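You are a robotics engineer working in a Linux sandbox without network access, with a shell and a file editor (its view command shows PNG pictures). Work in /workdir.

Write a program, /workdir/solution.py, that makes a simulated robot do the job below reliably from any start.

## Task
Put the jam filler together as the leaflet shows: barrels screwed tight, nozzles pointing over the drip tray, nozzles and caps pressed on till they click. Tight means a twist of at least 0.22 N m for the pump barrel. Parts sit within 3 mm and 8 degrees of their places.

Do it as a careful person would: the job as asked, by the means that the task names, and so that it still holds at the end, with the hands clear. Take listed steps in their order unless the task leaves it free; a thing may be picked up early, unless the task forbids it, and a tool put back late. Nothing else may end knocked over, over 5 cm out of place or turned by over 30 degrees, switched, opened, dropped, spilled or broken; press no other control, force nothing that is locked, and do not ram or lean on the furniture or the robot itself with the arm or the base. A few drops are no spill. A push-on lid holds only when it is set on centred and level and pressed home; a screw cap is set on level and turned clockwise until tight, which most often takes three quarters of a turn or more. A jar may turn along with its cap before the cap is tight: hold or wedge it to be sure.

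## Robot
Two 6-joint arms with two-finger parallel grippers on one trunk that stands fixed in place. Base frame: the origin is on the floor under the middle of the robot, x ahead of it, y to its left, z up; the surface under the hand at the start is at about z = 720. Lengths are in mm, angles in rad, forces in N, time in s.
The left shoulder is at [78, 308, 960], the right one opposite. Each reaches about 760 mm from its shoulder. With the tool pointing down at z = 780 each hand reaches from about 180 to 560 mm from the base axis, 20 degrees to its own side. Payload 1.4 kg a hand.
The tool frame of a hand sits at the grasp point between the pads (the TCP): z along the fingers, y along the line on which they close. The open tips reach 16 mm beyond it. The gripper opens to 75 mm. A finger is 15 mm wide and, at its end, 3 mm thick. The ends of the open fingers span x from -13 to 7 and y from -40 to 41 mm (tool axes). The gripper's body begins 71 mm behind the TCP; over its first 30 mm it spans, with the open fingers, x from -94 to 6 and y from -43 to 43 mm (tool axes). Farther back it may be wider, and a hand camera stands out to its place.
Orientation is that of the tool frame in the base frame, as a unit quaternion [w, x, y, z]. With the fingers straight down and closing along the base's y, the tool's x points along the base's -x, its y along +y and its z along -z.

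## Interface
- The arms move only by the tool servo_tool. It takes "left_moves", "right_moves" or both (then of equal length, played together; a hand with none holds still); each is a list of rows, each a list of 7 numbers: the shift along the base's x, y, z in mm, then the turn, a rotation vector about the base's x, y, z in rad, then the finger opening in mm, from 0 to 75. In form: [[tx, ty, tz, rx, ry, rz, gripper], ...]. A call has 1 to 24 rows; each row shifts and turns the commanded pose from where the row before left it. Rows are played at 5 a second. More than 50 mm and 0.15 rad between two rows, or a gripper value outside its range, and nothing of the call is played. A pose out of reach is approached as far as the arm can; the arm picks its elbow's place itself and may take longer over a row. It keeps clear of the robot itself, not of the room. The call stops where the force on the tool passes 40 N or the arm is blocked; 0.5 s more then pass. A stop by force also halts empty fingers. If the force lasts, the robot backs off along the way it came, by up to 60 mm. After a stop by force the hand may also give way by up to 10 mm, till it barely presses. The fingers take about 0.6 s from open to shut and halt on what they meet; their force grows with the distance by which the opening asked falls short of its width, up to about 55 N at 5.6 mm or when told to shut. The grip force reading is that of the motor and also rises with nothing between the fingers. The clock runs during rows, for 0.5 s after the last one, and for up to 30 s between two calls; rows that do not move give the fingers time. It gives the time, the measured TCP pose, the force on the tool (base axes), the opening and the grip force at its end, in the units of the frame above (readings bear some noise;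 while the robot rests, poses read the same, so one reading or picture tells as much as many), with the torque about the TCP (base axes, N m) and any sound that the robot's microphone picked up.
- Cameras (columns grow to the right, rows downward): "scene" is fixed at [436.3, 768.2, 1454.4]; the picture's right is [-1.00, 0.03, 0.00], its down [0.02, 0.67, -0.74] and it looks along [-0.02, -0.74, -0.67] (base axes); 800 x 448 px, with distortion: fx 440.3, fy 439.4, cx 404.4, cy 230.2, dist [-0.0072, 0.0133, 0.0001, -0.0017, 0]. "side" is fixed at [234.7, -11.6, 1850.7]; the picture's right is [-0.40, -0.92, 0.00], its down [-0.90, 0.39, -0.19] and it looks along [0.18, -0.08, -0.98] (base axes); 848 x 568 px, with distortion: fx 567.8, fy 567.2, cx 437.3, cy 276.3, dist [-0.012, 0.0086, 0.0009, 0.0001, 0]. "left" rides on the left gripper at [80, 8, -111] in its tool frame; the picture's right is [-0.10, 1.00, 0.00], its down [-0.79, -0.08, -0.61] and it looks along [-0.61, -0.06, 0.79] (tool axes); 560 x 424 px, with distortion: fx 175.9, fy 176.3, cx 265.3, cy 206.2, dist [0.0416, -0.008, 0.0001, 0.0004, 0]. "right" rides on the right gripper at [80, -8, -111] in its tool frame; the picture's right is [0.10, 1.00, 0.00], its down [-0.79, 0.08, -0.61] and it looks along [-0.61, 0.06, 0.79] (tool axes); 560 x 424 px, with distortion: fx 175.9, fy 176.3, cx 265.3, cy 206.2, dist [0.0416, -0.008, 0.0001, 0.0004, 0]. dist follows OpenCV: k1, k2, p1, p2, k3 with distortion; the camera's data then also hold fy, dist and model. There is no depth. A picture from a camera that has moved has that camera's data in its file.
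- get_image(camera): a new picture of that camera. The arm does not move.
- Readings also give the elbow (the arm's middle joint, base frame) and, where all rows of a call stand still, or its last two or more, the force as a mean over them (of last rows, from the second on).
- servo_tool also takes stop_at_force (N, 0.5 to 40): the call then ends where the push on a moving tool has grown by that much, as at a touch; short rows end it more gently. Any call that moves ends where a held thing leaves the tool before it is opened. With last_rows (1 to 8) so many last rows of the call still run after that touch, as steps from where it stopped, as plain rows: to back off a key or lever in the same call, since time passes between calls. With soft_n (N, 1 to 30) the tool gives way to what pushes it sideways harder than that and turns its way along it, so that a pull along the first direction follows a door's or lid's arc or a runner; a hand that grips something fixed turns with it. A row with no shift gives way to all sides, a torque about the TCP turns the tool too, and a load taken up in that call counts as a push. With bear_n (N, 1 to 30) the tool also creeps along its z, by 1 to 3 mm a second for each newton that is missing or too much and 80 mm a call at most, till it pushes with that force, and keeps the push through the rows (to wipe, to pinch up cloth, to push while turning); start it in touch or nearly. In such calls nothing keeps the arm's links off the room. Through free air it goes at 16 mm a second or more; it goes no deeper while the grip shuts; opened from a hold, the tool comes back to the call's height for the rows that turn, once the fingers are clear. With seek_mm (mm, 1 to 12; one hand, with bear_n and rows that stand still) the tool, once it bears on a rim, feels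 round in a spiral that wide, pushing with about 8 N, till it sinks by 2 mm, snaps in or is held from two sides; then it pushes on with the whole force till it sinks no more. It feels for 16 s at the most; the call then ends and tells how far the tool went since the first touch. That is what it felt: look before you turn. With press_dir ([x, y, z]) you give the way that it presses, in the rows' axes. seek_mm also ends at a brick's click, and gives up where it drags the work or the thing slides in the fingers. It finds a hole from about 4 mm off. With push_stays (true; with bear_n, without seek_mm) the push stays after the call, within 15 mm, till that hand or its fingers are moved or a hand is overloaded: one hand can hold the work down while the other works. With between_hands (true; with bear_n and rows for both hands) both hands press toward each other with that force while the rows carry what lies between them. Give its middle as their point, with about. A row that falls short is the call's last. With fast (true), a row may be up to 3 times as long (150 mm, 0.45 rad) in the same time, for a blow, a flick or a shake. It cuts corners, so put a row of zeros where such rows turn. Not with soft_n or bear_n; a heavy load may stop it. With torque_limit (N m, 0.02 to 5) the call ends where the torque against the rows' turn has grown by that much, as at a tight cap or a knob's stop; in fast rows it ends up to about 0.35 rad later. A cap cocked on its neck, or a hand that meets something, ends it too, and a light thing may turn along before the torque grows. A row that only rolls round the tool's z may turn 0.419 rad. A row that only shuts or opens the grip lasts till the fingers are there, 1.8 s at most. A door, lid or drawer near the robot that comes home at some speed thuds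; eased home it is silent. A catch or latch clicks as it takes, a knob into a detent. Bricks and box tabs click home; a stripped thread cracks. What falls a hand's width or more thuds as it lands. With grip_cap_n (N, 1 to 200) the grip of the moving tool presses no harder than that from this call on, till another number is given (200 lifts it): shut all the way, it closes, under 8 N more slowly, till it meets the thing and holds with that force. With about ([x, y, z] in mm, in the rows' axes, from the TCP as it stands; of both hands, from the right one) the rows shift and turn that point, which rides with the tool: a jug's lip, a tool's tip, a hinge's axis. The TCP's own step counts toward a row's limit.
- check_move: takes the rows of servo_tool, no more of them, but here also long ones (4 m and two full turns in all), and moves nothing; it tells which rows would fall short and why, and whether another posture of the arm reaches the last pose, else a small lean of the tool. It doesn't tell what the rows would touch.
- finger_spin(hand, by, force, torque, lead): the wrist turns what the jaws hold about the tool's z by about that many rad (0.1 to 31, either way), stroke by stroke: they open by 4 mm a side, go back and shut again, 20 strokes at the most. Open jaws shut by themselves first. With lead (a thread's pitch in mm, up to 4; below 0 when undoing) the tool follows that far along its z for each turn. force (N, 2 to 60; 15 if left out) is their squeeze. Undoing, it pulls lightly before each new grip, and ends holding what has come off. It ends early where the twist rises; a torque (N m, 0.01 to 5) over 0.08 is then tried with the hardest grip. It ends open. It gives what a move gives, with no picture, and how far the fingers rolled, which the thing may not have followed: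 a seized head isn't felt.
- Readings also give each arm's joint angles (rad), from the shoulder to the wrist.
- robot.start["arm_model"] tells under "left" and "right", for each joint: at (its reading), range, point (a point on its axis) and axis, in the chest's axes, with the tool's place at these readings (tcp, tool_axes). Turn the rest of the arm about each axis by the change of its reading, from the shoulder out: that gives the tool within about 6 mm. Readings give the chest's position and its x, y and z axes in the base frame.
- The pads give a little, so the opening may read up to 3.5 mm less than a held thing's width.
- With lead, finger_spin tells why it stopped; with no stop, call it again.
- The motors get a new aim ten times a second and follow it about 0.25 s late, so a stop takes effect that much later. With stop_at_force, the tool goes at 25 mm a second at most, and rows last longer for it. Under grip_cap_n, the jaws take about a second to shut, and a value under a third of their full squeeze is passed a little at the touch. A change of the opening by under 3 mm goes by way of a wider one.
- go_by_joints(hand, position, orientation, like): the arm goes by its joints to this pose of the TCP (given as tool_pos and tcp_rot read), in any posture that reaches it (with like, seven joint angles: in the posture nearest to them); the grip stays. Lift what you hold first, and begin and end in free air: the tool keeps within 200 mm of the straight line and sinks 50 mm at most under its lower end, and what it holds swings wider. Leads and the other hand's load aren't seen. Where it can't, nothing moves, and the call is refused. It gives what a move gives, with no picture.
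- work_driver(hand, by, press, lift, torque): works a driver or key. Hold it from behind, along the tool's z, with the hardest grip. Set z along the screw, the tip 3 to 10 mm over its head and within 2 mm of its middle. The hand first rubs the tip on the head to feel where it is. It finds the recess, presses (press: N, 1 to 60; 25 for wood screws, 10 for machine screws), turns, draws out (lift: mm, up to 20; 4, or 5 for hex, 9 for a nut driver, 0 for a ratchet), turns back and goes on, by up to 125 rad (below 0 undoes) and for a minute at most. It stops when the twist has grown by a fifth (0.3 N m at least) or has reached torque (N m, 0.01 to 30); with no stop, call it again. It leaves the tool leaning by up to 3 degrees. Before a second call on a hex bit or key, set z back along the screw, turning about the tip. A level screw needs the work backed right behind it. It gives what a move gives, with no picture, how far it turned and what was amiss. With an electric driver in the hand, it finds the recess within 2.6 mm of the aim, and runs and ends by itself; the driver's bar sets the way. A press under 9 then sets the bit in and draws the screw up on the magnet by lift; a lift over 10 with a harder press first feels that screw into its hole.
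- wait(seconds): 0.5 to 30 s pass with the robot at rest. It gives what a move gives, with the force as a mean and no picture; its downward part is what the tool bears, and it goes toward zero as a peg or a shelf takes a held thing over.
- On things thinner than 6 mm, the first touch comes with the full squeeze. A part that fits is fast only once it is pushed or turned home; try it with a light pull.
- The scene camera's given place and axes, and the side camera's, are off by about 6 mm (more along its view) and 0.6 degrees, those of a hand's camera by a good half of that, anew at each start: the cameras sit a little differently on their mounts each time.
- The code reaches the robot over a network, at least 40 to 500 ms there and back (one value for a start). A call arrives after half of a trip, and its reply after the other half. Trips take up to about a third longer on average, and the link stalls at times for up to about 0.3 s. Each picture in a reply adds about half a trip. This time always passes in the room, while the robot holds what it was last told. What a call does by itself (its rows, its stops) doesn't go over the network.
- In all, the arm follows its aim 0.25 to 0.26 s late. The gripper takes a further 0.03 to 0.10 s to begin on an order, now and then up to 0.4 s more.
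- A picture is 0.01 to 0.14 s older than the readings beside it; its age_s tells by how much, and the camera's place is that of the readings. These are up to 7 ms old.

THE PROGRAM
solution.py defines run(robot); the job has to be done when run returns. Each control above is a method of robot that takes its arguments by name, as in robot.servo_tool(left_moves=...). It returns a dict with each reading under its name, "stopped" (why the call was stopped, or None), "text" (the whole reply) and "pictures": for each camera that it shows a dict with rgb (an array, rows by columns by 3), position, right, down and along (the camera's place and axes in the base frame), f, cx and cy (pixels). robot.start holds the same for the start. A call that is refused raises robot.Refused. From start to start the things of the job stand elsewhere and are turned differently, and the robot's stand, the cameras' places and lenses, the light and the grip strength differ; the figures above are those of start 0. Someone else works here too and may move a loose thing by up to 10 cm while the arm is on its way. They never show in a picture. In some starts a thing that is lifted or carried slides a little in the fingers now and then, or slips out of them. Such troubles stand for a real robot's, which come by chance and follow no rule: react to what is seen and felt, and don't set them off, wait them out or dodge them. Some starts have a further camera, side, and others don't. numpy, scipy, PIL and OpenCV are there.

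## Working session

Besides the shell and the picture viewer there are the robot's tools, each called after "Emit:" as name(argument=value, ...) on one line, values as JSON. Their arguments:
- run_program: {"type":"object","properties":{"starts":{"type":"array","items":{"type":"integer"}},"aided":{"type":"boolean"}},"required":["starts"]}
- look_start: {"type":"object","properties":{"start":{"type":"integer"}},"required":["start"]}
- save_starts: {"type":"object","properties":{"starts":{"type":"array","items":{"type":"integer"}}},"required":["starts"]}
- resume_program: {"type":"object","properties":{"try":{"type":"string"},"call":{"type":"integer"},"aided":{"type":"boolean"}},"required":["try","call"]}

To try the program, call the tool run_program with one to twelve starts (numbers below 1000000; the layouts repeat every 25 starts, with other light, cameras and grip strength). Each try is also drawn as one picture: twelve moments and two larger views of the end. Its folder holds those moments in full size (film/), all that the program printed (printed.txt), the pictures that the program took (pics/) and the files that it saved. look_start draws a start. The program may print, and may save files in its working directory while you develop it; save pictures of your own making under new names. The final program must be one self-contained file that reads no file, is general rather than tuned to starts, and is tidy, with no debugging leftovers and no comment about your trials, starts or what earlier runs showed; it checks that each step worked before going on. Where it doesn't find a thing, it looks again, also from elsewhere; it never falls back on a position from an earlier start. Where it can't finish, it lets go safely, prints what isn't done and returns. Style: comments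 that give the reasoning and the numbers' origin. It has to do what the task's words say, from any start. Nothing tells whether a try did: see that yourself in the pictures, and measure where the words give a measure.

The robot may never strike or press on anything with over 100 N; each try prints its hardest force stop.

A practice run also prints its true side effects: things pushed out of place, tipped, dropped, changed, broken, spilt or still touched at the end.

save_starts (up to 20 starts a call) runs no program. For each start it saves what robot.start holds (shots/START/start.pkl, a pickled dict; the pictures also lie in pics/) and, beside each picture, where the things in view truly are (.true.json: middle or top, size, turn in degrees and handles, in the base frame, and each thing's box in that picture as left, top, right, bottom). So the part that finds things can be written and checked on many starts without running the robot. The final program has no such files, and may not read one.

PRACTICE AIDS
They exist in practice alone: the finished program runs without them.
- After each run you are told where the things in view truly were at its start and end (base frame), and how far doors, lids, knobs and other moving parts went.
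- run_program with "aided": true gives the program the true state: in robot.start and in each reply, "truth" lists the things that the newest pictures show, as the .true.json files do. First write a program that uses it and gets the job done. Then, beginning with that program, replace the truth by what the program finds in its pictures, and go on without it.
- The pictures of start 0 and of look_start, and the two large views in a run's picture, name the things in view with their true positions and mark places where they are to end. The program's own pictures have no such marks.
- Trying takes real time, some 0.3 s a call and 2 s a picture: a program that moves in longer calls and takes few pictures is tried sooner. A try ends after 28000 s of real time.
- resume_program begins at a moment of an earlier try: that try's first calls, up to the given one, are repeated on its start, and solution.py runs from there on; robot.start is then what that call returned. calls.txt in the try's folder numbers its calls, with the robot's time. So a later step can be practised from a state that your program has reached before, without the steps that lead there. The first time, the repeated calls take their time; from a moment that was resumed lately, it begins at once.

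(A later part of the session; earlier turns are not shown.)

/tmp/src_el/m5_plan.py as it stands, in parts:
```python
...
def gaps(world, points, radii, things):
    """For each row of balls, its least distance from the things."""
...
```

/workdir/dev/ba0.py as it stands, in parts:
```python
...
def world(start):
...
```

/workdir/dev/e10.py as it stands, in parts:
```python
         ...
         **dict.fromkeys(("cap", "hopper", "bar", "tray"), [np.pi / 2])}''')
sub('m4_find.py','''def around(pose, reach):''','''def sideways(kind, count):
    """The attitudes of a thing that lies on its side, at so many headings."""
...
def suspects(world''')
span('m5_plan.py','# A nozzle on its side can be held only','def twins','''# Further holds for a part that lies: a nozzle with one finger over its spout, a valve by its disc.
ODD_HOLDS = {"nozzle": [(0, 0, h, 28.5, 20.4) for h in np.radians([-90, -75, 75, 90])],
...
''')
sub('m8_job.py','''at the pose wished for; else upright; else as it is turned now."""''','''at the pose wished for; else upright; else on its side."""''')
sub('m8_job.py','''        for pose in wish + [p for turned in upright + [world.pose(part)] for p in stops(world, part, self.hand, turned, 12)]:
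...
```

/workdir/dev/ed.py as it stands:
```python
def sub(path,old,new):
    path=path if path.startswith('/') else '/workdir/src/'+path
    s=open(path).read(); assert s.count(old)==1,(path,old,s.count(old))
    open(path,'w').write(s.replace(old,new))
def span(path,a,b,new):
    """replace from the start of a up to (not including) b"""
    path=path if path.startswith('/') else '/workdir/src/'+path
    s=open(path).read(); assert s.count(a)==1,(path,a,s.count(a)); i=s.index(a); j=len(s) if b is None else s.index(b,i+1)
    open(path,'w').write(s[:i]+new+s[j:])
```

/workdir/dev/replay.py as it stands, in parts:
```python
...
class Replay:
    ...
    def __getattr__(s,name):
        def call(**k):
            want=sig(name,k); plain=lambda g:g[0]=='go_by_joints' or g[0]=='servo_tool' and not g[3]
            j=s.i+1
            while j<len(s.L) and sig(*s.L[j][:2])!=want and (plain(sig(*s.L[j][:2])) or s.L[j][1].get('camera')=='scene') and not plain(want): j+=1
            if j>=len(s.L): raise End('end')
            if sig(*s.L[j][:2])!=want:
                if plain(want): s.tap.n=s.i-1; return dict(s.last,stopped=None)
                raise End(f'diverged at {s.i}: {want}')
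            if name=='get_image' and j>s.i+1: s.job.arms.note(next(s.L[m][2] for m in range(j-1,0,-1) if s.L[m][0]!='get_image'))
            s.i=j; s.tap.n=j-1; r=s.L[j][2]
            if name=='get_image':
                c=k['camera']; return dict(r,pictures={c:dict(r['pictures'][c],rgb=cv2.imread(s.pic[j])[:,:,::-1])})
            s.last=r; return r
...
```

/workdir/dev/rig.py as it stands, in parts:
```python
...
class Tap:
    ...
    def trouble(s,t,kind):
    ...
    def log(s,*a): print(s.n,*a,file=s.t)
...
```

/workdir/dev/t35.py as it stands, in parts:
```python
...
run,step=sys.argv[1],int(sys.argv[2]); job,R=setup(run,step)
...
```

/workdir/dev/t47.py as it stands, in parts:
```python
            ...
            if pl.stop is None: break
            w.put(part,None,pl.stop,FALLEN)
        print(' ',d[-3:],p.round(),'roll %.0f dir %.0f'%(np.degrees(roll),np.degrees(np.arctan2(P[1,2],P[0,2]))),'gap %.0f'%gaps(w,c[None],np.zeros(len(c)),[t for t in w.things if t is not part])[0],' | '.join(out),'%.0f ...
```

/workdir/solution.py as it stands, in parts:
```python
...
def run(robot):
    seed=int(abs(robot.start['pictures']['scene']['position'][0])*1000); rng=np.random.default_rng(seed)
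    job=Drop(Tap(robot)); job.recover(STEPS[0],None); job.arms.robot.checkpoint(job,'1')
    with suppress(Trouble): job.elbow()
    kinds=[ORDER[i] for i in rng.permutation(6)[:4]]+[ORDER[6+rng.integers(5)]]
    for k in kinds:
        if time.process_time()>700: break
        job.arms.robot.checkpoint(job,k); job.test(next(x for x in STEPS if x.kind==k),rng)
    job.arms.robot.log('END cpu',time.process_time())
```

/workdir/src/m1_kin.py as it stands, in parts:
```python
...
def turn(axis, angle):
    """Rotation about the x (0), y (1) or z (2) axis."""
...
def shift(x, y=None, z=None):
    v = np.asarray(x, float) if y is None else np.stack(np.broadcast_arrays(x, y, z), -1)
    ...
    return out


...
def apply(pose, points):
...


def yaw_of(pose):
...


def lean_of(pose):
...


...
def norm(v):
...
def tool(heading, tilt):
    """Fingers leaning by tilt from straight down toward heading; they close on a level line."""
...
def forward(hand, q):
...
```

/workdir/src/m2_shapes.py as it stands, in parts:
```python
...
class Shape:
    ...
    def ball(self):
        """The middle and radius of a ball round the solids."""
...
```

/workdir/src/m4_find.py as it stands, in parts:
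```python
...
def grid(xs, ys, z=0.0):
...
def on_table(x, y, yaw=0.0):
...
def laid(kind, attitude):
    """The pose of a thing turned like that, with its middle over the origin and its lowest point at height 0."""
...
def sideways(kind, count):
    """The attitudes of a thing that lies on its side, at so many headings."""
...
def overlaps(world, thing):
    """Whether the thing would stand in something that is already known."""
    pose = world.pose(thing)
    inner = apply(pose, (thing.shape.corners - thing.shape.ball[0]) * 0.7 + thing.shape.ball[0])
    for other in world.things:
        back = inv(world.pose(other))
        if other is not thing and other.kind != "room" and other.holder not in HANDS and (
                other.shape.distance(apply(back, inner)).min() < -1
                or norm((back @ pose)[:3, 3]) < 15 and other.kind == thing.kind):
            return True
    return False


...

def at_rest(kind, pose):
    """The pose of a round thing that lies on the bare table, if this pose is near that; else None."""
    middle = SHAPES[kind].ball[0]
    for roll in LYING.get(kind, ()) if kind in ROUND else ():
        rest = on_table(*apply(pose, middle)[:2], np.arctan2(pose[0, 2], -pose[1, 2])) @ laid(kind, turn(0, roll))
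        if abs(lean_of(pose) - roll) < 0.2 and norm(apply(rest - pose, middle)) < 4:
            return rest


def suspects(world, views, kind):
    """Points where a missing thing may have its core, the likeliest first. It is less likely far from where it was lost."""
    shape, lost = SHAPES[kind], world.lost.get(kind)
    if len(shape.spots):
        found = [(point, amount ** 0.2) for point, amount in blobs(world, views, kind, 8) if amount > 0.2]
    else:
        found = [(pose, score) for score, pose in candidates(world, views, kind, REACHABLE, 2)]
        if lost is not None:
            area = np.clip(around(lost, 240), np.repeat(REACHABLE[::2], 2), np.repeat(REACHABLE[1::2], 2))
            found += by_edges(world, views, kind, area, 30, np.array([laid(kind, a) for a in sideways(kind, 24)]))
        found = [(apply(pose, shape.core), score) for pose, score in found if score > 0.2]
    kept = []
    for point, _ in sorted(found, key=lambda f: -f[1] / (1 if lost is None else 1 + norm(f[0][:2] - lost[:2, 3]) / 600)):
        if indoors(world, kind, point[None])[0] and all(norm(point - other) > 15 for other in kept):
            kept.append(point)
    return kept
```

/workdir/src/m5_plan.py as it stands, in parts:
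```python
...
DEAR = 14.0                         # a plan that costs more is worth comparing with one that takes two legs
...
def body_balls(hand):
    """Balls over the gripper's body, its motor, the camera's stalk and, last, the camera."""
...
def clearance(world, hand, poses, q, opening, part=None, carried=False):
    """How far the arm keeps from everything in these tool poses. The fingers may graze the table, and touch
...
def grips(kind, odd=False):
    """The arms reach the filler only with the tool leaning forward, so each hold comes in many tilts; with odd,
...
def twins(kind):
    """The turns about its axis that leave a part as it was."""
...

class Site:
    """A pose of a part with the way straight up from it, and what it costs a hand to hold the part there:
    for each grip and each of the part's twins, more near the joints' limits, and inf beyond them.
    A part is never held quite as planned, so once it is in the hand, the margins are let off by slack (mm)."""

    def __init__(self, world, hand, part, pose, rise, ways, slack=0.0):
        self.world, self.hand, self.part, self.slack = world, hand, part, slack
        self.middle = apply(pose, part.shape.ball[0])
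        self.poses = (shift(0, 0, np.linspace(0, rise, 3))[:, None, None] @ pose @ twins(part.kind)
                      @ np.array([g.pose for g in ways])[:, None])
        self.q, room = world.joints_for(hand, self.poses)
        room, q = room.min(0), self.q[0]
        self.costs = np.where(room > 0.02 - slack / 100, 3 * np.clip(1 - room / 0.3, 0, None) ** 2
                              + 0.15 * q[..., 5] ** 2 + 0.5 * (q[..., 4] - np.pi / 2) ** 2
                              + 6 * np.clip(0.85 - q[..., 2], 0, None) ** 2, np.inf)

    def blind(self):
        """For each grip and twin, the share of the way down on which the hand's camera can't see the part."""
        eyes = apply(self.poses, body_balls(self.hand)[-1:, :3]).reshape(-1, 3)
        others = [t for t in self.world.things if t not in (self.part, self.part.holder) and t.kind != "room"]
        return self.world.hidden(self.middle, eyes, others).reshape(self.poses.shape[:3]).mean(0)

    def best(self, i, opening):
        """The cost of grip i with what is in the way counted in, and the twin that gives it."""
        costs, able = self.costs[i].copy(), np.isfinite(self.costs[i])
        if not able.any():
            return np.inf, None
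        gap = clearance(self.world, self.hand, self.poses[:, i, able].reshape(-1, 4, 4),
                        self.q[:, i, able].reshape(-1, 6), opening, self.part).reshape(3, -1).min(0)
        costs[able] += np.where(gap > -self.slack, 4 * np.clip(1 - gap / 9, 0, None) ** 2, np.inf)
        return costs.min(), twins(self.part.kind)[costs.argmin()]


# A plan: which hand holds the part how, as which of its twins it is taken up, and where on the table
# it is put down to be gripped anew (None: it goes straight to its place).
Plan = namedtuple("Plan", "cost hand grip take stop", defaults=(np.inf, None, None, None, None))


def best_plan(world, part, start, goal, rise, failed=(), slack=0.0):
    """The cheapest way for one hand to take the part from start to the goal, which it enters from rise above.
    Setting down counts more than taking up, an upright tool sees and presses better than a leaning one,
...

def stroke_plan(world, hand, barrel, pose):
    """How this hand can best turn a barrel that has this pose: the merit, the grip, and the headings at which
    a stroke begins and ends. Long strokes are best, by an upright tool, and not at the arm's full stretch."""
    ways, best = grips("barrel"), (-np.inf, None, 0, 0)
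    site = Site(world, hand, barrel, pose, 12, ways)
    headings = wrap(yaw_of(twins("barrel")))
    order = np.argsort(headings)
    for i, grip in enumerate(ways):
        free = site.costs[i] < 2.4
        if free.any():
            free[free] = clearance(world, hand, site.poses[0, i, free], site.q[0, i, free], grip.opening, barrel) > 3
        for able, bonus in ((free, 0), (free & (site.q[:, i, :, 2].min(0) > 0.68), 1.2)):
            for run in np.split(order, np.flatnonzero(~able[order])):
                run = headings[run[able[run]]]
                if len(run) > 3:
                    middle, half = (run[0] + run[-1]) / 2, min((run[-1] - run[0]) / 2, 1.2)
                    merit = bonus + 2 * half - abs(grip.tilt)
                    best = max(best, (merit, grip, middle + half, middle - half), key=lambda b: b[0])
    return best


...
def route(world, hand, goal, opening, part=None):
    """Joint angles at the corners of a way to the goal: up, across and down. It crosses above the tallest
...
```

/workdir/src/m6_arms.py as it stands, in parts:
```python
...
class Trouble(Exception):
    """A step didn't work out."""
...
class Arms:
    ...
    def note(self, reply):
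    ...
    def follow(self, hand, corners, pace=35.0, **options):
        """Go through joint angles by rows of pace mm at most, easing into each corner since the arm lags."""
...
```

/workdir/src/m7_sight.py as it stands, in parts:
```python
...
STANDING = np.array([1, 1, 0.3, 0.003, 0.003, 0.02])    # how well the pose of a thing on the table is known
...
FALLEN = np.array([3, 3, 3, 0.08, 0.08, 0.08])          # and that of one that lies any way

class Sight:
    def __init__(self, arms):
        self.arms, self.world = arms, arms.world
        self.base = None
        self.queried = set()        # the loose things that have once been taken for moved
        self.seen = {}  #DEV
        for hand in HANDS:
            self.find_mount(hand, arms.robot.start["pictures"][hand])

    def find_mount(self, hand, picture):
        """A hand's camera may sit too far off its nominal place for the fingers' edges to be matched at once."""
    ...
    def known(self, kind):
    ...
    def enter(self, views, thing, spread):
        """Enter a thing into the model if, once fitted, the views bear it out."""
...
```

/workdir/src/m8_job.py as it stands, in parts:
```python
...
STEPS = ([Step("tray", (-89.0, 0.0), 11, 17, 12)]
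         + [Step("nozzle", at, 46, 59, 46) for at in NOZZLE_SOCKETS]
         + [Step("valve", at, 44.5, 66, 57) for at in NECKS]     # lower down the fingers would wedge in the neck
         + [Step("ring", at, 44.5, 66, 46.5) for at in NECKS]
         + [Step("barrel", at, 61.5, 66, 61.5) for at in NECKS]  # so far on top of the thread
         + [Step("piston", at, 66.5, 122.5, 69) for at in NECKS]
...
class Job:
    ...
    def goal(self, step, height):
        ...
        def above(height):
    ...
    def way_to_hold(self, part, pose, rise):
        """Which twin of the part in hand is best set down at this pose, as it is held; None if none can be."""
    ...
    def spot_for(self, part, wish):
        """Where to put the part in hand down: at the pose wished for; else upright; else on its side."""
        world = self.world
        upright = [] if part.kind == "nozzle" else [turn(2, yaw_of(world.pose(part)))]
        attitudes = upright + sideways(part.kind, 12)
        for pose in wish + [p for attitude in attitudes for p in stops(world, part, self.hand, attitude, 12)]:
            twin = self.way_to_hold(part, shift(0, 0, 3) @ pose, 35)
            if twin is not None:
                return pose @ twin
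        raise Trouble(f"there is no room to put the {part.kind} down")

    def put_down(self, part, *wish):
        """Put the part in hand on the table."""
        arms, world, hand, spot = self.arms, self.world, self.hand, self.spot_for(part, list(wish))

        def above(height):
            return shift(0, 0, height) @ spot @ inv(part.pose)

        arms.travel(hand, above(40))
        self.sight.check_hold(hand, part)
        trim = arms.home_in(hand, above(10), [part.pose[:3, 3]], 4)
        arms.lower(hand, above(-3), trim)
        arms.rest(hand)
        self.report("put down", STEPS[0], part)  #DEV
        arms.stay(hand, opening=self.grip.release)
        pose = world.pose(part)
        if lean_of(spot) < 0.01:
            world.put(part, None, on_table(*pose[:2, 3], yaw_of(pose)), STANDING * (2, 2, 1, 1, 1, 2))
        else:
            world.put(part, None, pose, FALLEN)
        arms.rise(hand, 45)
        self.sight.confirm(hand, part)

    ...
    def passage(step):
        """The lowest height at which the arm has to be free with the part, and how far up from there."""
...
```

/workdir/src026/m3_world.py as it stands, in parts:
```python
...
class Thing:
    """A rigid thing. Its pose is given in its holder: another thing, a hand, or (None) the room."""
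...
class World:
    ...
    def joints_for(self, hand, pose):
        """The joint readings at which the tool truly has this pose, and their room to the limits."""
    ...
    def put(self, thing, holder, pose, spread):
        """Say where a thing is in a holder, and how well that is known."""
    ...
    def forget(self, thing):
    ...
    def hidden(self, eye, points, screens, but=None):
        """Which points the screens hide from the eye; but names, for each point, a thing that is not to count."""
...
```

```bash
cd /workdir/dev; export OMP_NUM_THREADS=1 OPENBLAS_NUM_THREADS=1; cat > e11.py <<'E'
from ed import *
span('m5_plan.py','class Site:','def stroke_plan','''class Site:
    """A pose of a part with the way straight up from it, and what it costs a hand to hold the part there:
    for each grip and each of the part's twins, more near the joints' limits, and inf beyond them.
    A part is never held quite as planned, so once it is in the hand, the margins are let off by slack (mm)."""

    def __init__(self, world, hand, part, pose, rise, ways, slack=0.0):
        self.world, self.hand, self.part, self.ways, self.slack = world, hand, part, ways, slack
        self.middle, self.known = apply(pose, part.shape.ball[0]), {}
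        self.poses = (shift(0, 0, np.linspace(0, rise, 3))[:, None, None] @ pose @ twins(part.kind)
                      @ np.array([g.pose for g in ways])[:, None])
        body, heights = body_balls(hand), self.poses[0, :, :, 2]
        able = (heights[..., :3] @ body[:, :3].T + heights[..., 3:] - body[:, 3]).min(-1) > TABLE - slack
        self.q, self.costs = np.zeros((3, *able.shape, 6)), np.full(able.shape, np.inf)
        if able.any():
            self.q[:, able], room = world.joints_for(hand, self.poses[:, able])
            room, q = room.min(0), self.q[0, able]
            self.costs[able] = np.where(room > 0.02 - slack / 100, 3 * np.clip(1 - room / 0.3, 0, None) ** 2
                                        + 0.15 * q[:, 5] ** 2 + 0.5 * (q[:, 4] - np.pi / 2) ** 2
                                        + 6 * np.clip(0.85 - q[:, 2], 0, None) ** 2, np.inf)

    def rate_view(self, blindness):
        """An upright tool sees and presses better than a leaning one. And add so much cost for the share of
        the way down on which the hand's camera can't see the part."""
        able = np.isfinite(self.costs)
        eyes = apply(self.poses[:, able], body_balls(self.hand)[-1:, :3]).reshape(-1, 3)
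        others = [t for t in self.world.things if t not in (self.part, self.part.holder) and t.kind != "room"]
        self.costs[able] += (lean_of(self.poses[0, able] @ DOWN) ** 2
                             + blindness * self.world.hidden(self.middle, eyes, others).reshape(3, -1).mean(0))
        return self

    def best(self, i, opening):
        """The cost of grip i with what is in the way counted in, and the twin that gives it."""
        costs, able = self.costs[i].copy(), np.isfinite(self.costs[i])
        if able.any() and (i, opening) not in self.known:
            gap = clearance(self.world, self.hand, self.poses[:, i, able].reshape(-1, 4, 4),
                            self.q[:, i, able].reshape(-1, 6), opening, self.part).reshape(3, -1).min(0)
            costs[able] += np.where(gap > -self.slack, 4 * np.clip(1 - gap / 9, 0, None) ** 2, np.inf)
            self.known[i, opening] = costs.min(), twins(self.part.kind)[costs.argmin()]
        return self.known.get((i, opening), (np.inf, None))


# A plan: which hand holds the part how, as which of its twins it is taken up, and where on the table
# it is put down to be gripped anew (None: it goes straight to its place).
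Plan = namedtuple("Plan", "cost hand grip take stop", defaults=(np.inf, None, None, None, None))


def best_leg(takes, gives, failed):
    """The cheapest way for one hand to get the part from its site among takes to that among gives.
    Setting down counts more than taking up, and what is like the plans that failed is shunned."""
    tries, best = [], Plan()
    for take, give in zip(takes, gives):
        for i, grip in enumerate(take.ways):
            own = sum(0.3 + 0.6 * (abs(p.grip.tilt - grip.tilt) < 0.05) for p in failed if p.hand == take.hand)
            tries.append((own + take.costs[i].min() + 1.5 * give.costs[i].min(), own, i, grip, take, give))
    for least, own, i, grip, take, give in sorted(tries, key=lambda t: t[0]):
        if least >= best.cost:
            break
        cost, twin = take.best(i, grip.opening)
        if cost < best.cost:
            cost += own + 1.5 * give.best(i, grip.release)[0]
        if cost < best.cost:
            best = Plan(cost, take.hand, grip, twin)
    return best


def standing(kind, heading):
    """The attitudes in which a part can be let go so that it stands. A nozzle can't. A valve is too low
    for the tool to turn it all the way up, but it tips only at 58 degrees, and so rights itself from 35."""
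    leaning = [turn(2, a) @ turn(0, 0.6) for a in np.arange(12) * np.pi / 6]
    return [] if kind == "nozzle" else [turn(2, heading)] + leaning * (kind == "valve")


def stops(world, part, hand, attitude, count):
    """Poses in which the part, turned like that, could be put on the table, the handiest first."""
    pose, others = laid(part.kind, attitude), [t for t in world.things if t is not part and t.holder not in HANDS]
    edge = 330 if lean_of(attitude) > 0.2 else 300      # what lies may roll, and the table ends at 245
    places = grid(np.arange(edge, 520, 30), np.arange(-420, 500, 30), TABLE).reshape(-1, 3)
    reach = norm(apply(pose, part.shape.corners)[:, :2]).max() + 20
    room = gaps(world, places[:, None] + np.array([4, 15, 40])[:, None] * UP, np.full(3, reach), others)
    cost = norm(places[:, :2] - (380, 220 * SIDE[hand])) + 0.3 * norm(places - world.pose(part)[:3, 3]) - 6 * room
    kept = []
    for place in places[[i for i in np.argsort(cost) if room[i] > 0]]:
        if len(kept) < count and all(norm(place - other) > 50 for other in kept):
            kept.append(place)
    return [shift(place) @ pose for place in kept]


def plan_for(world, part, goal, rise, failed, slack=0.0):
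    """The plan for the part's next leg to the goal, which it enters from rise above. Where no grip suits both ends,
    it is first stood on a handy spot; where none suits that either, it is first laid there on its side."""
    fallen = bool(lean_of(world.pose(part)) > 0.2)
    ways = grips(part.kind, fallen or slack > 0)
    if fallen and slack:        # hard by the table or other things, the fingers may come less wide and less deep
        ways = ways + [g._replace(pose=g.pose @ shift(0, 0, -2.5), opening=g.release + 2) for g in ways]

    def sites(pose, rise=50, slack=0.0, blindness=3):
        return [Site(world, hand, part, pose, rise, ways, slack).rate_view(blindness) for hand in HANDS]

    @lru_cache
    def handy(lying):
        attitudes = sideways(part.kind, 12) if lying else standing(part.kind, yaw_of(goal))
        return [(stop, sites(stop)) for hand in HANDS for attitude in attitudes
                for stop in stops(world, part, hand, attitude, 2 if lean_of(attitude) < 0.2 else 1)]

    def onward(takes, failed, may_lie):
        best = best_leg(takes, end, failed)
        for lying in (False, True)[:1 + may_lie]:
            for stop, gives in handy(lying) if best.cost > DEAR else ():
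                first = best_leg(takes, gives, failed)
                if first.cost + 4 < best.cost:
                    rest = 4 + (onward(gives, (), False).cost if lying else 0)
                    best = min(best, first._replace(cost=first.cost + rest, stop=stop), key=lambda p: p.cost)
        return best

    end = sites(goal, rise, blindness=0)
    plan = onward(sites(world.pose(part), slack=slack), failed, fallen)
    return plan if plan.hand or slack else plan_for(world, part, goal, rise, failed, 4.0)


''')
sub('m8_job.py','''        upright = [] if part.kind == "nozzle" else [turn(2, yaw_of(world.pose(part)))]
        attitudes = upright + sideways(part.kind, 12)
''','''        attitudes = standing(part.kind, yaw_of(world.pose(part))) + sideways(part.kind, 12)
''')
sub('m8_job.py','''        if lean_of(spot) < 0.01:
''','''        if lean_of(spot) < 1:
''')
sub('/workdir/dev/t47.py',"w.put(part,None,pl.stop,FALLEN)","w.put(part,None,pl.stop if lean_of(pl.stop)>1 else on_table(*pl.stop[:2,3]),FALLEN)")
E
python e11.py; grep -n "standing" ../src/*.py | cut -c1-120
(timeout 550 python t47.py 1 12 3 7 1 > /tmp/p1.txt 2>&1 &) ; timeout 550 python t47.py 2 14 9 12 > /tmp/p2.txt 2>&1; while pgrep -f t47.py >/dev/null; do sleep 3; done; cat /tmp/p1.txt /tmp/p2.txt
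```

```text
../src/m3_world.py:233:        """The arm as things: the gripper held in the hand, the links standing in the room."""
../src/m3_world.py:471:        standing = [t for t in self.things if t.holder not in HANDS]
../src/m3_world.py:486:            due, share = np.array([(min(seen[t][0], 40), seen[t][1]) for t in standing] + [(8, 0.
../src/m3_world.py:488:            astray = [t for t in standing if t.kind in FIXTURES and doubtful(seen, self.family(t)
../src/m5_plan.py:191:def standing(kind, heading):
../src/m5_plan.py:226:        attitudes = sideways(part.kind, 12) if lying else standing(part.kind, yaw_of(goal))
../src/m7_sight.py:166:            standing = [f for f in candidates(world, near, kind, around(shift(core), 20), 1) if n
../src/m7_sight.py:169:            self.arms.robot.log(f"   close {kind} fallen {score:.2f} standing", [round(float(s), 
../src/m7_sight.py:171:            if standing and standing[0][0] > score - 0.06:
../src/m7_sight.py:172:                thing, spread = Thing(kind, standing[0][1]), STANDING * (3, 3, 1, 1, 1, 2)
../src/m8_job.py:128:        attitudes = standing(part.kind, yaw_of(world.pose(part))) + sideways(part.kind, 12)
valve 77
  147 [562. 197.] roll 115 dir -179 gap 25 l t-70 w23 c7 >34 | l t15 w13 c2 3s
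  164 [328. 219.] roll 115 dir 11 gap 2 r t-120 w23 c12 >115 | r t-70 w23 c6 >34 | l t35 w13 c3 8s
  150 [646.  21.] roll 115 dir 4 gap 12 NONE 8s
  133 [418. 184.] roll 115 dir -155 gap 25 l t-70 w23 c6 >34 | l t5 w13 c2 3s
  126 [427.  99.] roll 115 dir -61 gap 24 r t-110 w23 c10 >115 | l t-70 w23 c6 >34 | l t20 w13 c2 10s
  130 [ 307. -149.] roll 115 dir -7 gap 11 r t110 w13 c13 >115 | r t80 w23 c6 >34 | l t10 w13 c2 11s
  127 [611. 215.] roll 115 dir -94 gap 25 l t120 w23 c12 >115 | l t80 w23 c6 >34 | r t30 w13 c3 11s
  155 [ 296. -161.] roll 115 dir -33 gap 21 r t80 w23 c7 >34 | r t10 w13 c2 5s
  125 [700.  40.] roll 115 dir -78 gap 15 l t-120 w23 c17 >115 | l t-70 w23 c6 >34 | l t20 w13 c2 21s
  125 [616.  83.] roll 115 dir 24 gap 17 l t140 w23 c14 >115 | l t80 w23 c6 >34 | r t25 w13 c2 10s
  155 [389. 143.] roll 115 dir -135 gap 2 l t80 w23 c8 >34 | l t10 w13 c2 5s
  147 [508. 217.] roll 115 dir 159 gap 25 l t-70 w23 c13 >34 | l t15 w13 c2 3s
barrel 42
  165 [461. 297.] roll 93 dir -109 gap 25 l t70 w42 c6 1s
  126 [510.  98.] roll 93 dir 108 gap 8 l t-50 w42 c3 0s
  151 [459. 113.] roll 180 dir 75 gap 25 l t140 w42 c11 >93 | r t55 w42 c2 3s
  172 [734. 351.] roll 93 dir -0 gap 25 l t140 w42 c9 >93 | r t60 w42 c2 2s
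  151 [655.  93.] roll 93 dir -61 gap 25 l t130 w42 c8 >93 | r t55 w42 c2 3s
  151 [603. 109.] roll 93 dir 98 gap 25 l t55 w42 c3 0s
  133 [464. 210.] roll 93 dir -46 gap 23 l t90 w42 c6 >93 | l t65 w42 c2 4s
  130 [591.  72.] roll 180 dir -158 gap 15 NONE 3s
  125 [393. 213.] roll 93 dir 0 gap 19 l t80 w42 c4 0s
  172 [716. 331.] roll 93 dir 13 gap 25 l t140 w42 c8 >93 | r t60 w42 c2 2s
  128 [490. 202.] roll 93 dir -99 gap 25 l t80 w42 c3 0s
  166 [555. 239.] roll 93 dir -93 gap 25 l t80 w42 c4 0s
nozzle 656
  128 [ 515. -195.] roll -90 dir -155 gap 1 r t-80 w20 c7 >90 | r t50 w20 c3 2s
  164 [482. -91.] roll -90 dir 7 gap 1 r t120 w20 c12 >90 | r t90 w20 c7 >90 | r t50 w20 c2 7s
  125 [ 543. -196.] roll -90 dir 169 gap 1 r t-80 w20 c14 >90 | r t50 w20 c3 5s
  164 [467. -40.] roll -90 dir 168 gap 1 r t-50 w20 c9 >90 | r t50 w20 c2 3s
  150 [ 483. -224.] roll -90 dir 162 gap 10 r t-80 w20 c7 >90 | r t50 w20 c3 2s
  159 [ 486. -268.] roll 180 dir 76 gap 2 NONE 4s
  131 [442. -20.] roll 90 dir -100 gap 2 l t90 w20 c12 >90 | l t50 w20 c4 2s
  128 [ 493. -128.] roll -90 dir -40 gap 9 r t100 w20 c7 >90 | r t50 w20 c2 2s
  125 [ 505. -176.] roll 180 dir -125 gap 4 NONE 2s
  147 [545. -90.] roll -90 dir -154 gap 6 r t-60 w20 c10 >90 | r t50 w20 c3 1s
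  133 [ 488. -160.] roll 90 dir 111 gap 14 r t-80 w20 c8 >90 | l t55 w20 c3 10s
  147 [ 561. -102.] roll 90 dir -7 gap 2 r t120 w20 c13 >90 | l t-50 w20 c3 4s
piston 38
  164 [635. 256.] roll 98 dir 112 gap 8 l t70 w14 c4 0s
  131 [460. 302.] roll 98 dir -102 gap 7 l t-100 w14 c8 >98 | l t60 w14 c3 3s
  165 [469. 252.] roll 98 dir -129 gap 12 l t-100 w14 c8 >98 | l t60 w14 c3 3s
  165 [522. 294.] roll 98 dir -51 gap 25 l t100 w14 c7 >98 | l t60 w14 c3 3s
  152 [631. 164.] roll 98 dir 142 gap 22 l t-60 w14 c6 0s
  151 [631.  92.] roll 98 dir -129 gap 9 l t100 w14 c11 >98 | l t60 w14 c3 2s
  151 [469. 261.] roll 98 dir 74 gap 25 l t80 w14 c4 0s
  133 [594. 209.] roll 98 dir -174 gap 25 l t-60 w14 c6 0s
  163 [561. 139.] roll 98 dir -49 gap 25 l t110 w14 c8 >98 | l t70 w14 c3 2s
  126 [655. 134.] roll 98 dir 132 gap 25 l t-70 w14 c10 1s
  130 [456. 238.] roll 98 dir 17 gap 25 l t100 w14 c7 >98 | l t70 w14 c3 2s
  152 [647. 117.] roll 98 dir -88 gap 14 l t-110 w14 c12 >98 | l t65 w14 c3 4s
  165 [549. 302.] roll 98 dir 13 gap 4 l t100 w14 c7 >98 | l t60 w14 c3 2s
  159 [521. 184.] roll 98 dir -173 gap 25 l t-70 w14 c13 >0 | l t15 w14 c1 1s
cap 46
  147 [484. 199.] roll 180 dir -138 gap 25 l t140 w23 c15 >90 | l t65 w23 c3 4s
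  128 [318. -47.] roll 90 dir 2 gap 25 r t90 w23 c5 0s
  125 [ 392. -163.] roll 90 dir 107 gap 3 r t60 w23 c6 2s
  137 [ 443. -230.] roll 90 dir 3 gap 25 r t80 w23 c5 0s
  128 [427. 161.] roll 90 dir -104 gap 25 l t80 w23 c3 0s
  154 [360. 104.] roll 90 dir 162 gap 25 l t-50 w23 c3 0s
  133 [ 388. -106.] roll 90 dir 174 gap 25 l t-50 w23 c3 0s
  160 [403. 238.] roll 90 dir -35 gap 25 l t70 w23 c3 0s
  137 [371. 253.] roll 90 dir -29 gap 25 l t80 w23 c4 0s
  130 [356. 100.] roll 90 dir 87 gap 25 l t50 w23 c3 0s
  126 [388. 109.] roll 90 dir -154 gap 25 l t50 w23 c3 0s
  130 [410.  93.] roll 90 dir -69 gap 25 l t-90 w22 c7 >90 | l t50 w23 c3 6s
  160 [398. 233.] roll 90 dir 18 gap 25 l t70 w23 c3 0s
  130 [378.  68.] roll 90 dir -82 gap 6 r t-80 w23 c11 0s
```

```bash
cd /workdir/dev; export OMP_NUM_THREADS=1 OPENBLAS_NUM_THREADS=1; cat > e12.py <<'E'
from ed import *
sub('m5_plan.py','def standing(kind','def uprights(kind')
sub('m5_plan.py','else standing(part','else uprights(part')
sub('m8_job.py','= standing(part','= uprights(part')
span('m4_find.py','def at_rest(','def suspects(','')
sub('m7_sight.py','''

class Sight:''','''

def settled(kind, pose):
    """The pose of a thing that lies, and how well it is known: better for a round one on the bare table."""
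    middle = SHAPES[kind].ball[0]
    for roll in LYING.get(kind, ()) if kind in ROUND else ():
        rest = on_table(*apply(pose, middle)[:2], np.arctan2(pose[0, 2], -pose[1, 2])) @ laid(kind, turn(0, roll))
        if abs(lean_of(pose) - roll) < 0.2 and norm(apply(rest, middle) - apply(pose, middle)) < 4:
            return rest, STANDING * (3, 3, 2, 3, 3, 4)
    return pose, FALLEN


class Sight:''')
span('m7_sight.py','''                thing, spread = Thing(kind, standing''','''                return True''','''                pose, spread = standing[0][1], STANDING * (3, 3, 1, 1, 1, 2)
            else:
                pose, spread = settled(kind, pose)
            if score > 0.25 and self.enter(near, Thing(kind, pose), spread):
''')
sub('m8_job.py','world.put(part, None, pose, FALLEN)','world.put(part, None, *settled(part.kind, pose))')
E
python e12.py; cat >> droptest.py <<'E'
class Slips(Job):
    """the whole job, with some parts let go on the way"""
    def bring(s,step,part):
        if step not in s.drops: return Job.bring(s,step,part)
        s.drops.remove(step); A,w,h,rng=s.arms,s.world,s.hand,s.rng
        lo,rise=s.passage(step); tw=s.way_to_hold(part,s.goal(step,lo),rise)
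        if tw is None: return Job.bring(s,step,part)
        C=route(w,h,s.goal(step,step.entry+22)@tw@inv(part.pose),w.width[h],part)
        f=rng.uniform(0,.55); q=C[1]+f*(C[2]-C[1]); A.follow(h,[C[1],q])
        d=(forward(h,C[2])-forward(h,C[1]))[:3,3]; d*=min(25/norm(d),.1); spin=np.clip(rng.normal(size=3)*(.06,.06,0),-.1,.1)
        rows=[[*d,*spin,0 if i<2 else 75] for i in range(4)]
        A.note(A.robot.servo_tool(**{h+'_moves':np.round(rows,4).tolist()})); A.command[h]=A.reading[h]; A.drift[h]+=5; A.opening[h]=75.
        w.forget(part); A.robot.log('DROPPED',step.kind,w.tool(h)[:3,3]); raise Trouble('dropped')
    def recover(s,step,trouble):
        Job.recover(s,step,trouble)
        if trouble: s.arms.robot.trouble('(surveyed)',step.kind)
E
cat > sol_slips.py <<'E'
import sys; sys.path[:0]=['/workdir/src','/workdir/dev']
from droptest import *
def run(robot):
    seed=int(abs(robot.start['pictures']['scene']['position'][0])*1000); rng=np.random.default_rng(seed)
    job=Slips(Tap(robot)); job.rng=rng
    groups=[[(1,2),(9,10),(12,13)],[(3,4),(7,8),(1,2)],[(9,10),(12,13),(11,15,16)],[(3,4),(5,6),(7,8),(12,13)]][rng.integers(4)]
    job.drops=[STEPS[rng.choice(g)] for g in groups]; job.arms.robot.log('DROPS',[STEPS.index(d) for d in job.drops])
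    job.run(); job.arms.robot.log('END',len(job.fitted),'cpu',time.process_time())
E
cp sol_slips.py ../solution.py; du -sh ../runs ../runs/026*; df -h /workdir | tail -1; python lint.py | grep -v "unused local" | head; timeout 500 python t35.py 024_start164 3 2>&1 | tail -8 | cut -c1-200; cat t35.py
```

```text
4.0G	../runs
/dev/vda        252G  6.8G   75G   9% /
unused globals ['Job']
unused methods ['run'] unused attrs ['labels', 'last', 'rgb']
unknown []
Traceback (most recent call last):
  File "/workdir/dev/t35.py", line 5, in <module>
    os.system('grep -v "   \\. " log.txt | cut -c1-200 | tail -'+sys.argv[3])
                                                                 ~~~~~~~~^^^
IndexError: list index out of range
from replay import *
run,step=sys.argv[1],int(sys.argv[2]); job,R=setup(run,step)
try: job.carry_out(STEPS[step])
except End as e: print('end',e)
os.system('grep -v "   \\. " log.txt | cut -c1-200 | tail -'+sys.argv[3])
```

```bash
cd /workdir/dev; export OMP_NUM_THREADS=1 OPENBLAS_NUM_THREADS=1; sed -i "s/plain=lambda g:g\[0\]=='go_by_joints' or/plain=lambda g:g[0] in('go_by_joints','wait') or/" replay.py; for st in 0 3 7 14; do timeout 500 python t35.py 024_start163 $st 100 2>&1 | grep '###\|left\|TROUB\|end\|Err' | head -4| cut -c1-150; grep "### $st " ../runs/024_start163/log.txt | head -1; done
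```

```text
5    vantage left [340. 330. 960.] 4 True
7    vantage left [440. 400. 925.] 0 True
9    vantage left [610. 340. 920.] 0 True
12    vantage left [590. 110. 920.] 0 True
24 ### 0 tray right tilt 0 cost 1.5 at [ 317.8 -276.7  719.5]
104 ### 3 valve right tilt 15 cost 2.2 at [433.1  62.3 720.6] lean 0 
132   left 14/0.91 t241 off[ 0.9 -0.8] z45.4 lean[ 0.2 -0.3] part 14/0.51 filler 0.82/266 L0   | d[-1.3  3.9] z45 tilt0
104 ### 3 valve right tilt 15 cost 2.2 at [433.1  62.3 720.6]
224 ### 7 barrel left tilt 20 cost 0.3 at [604.1 305.1 719.2] lean 0 
254   left 68/0.74 t439 off[ 0.8 -0.7] z60.2 lean[-0.2  0.6] part 68/0.83 filler 0.78/334 L0   | d[-2.1  3.7] z62 tilt0
254 ### screw left tilt 20 from 28 to -110
224 ### 7 barrel left tilt 20 cost 0.3 at [604.1 305.1 719.2]
FileNotFoundError: [Errno 2] No such file or directory: '/workdir/runs/024_start163/cp_14.pkl'
```

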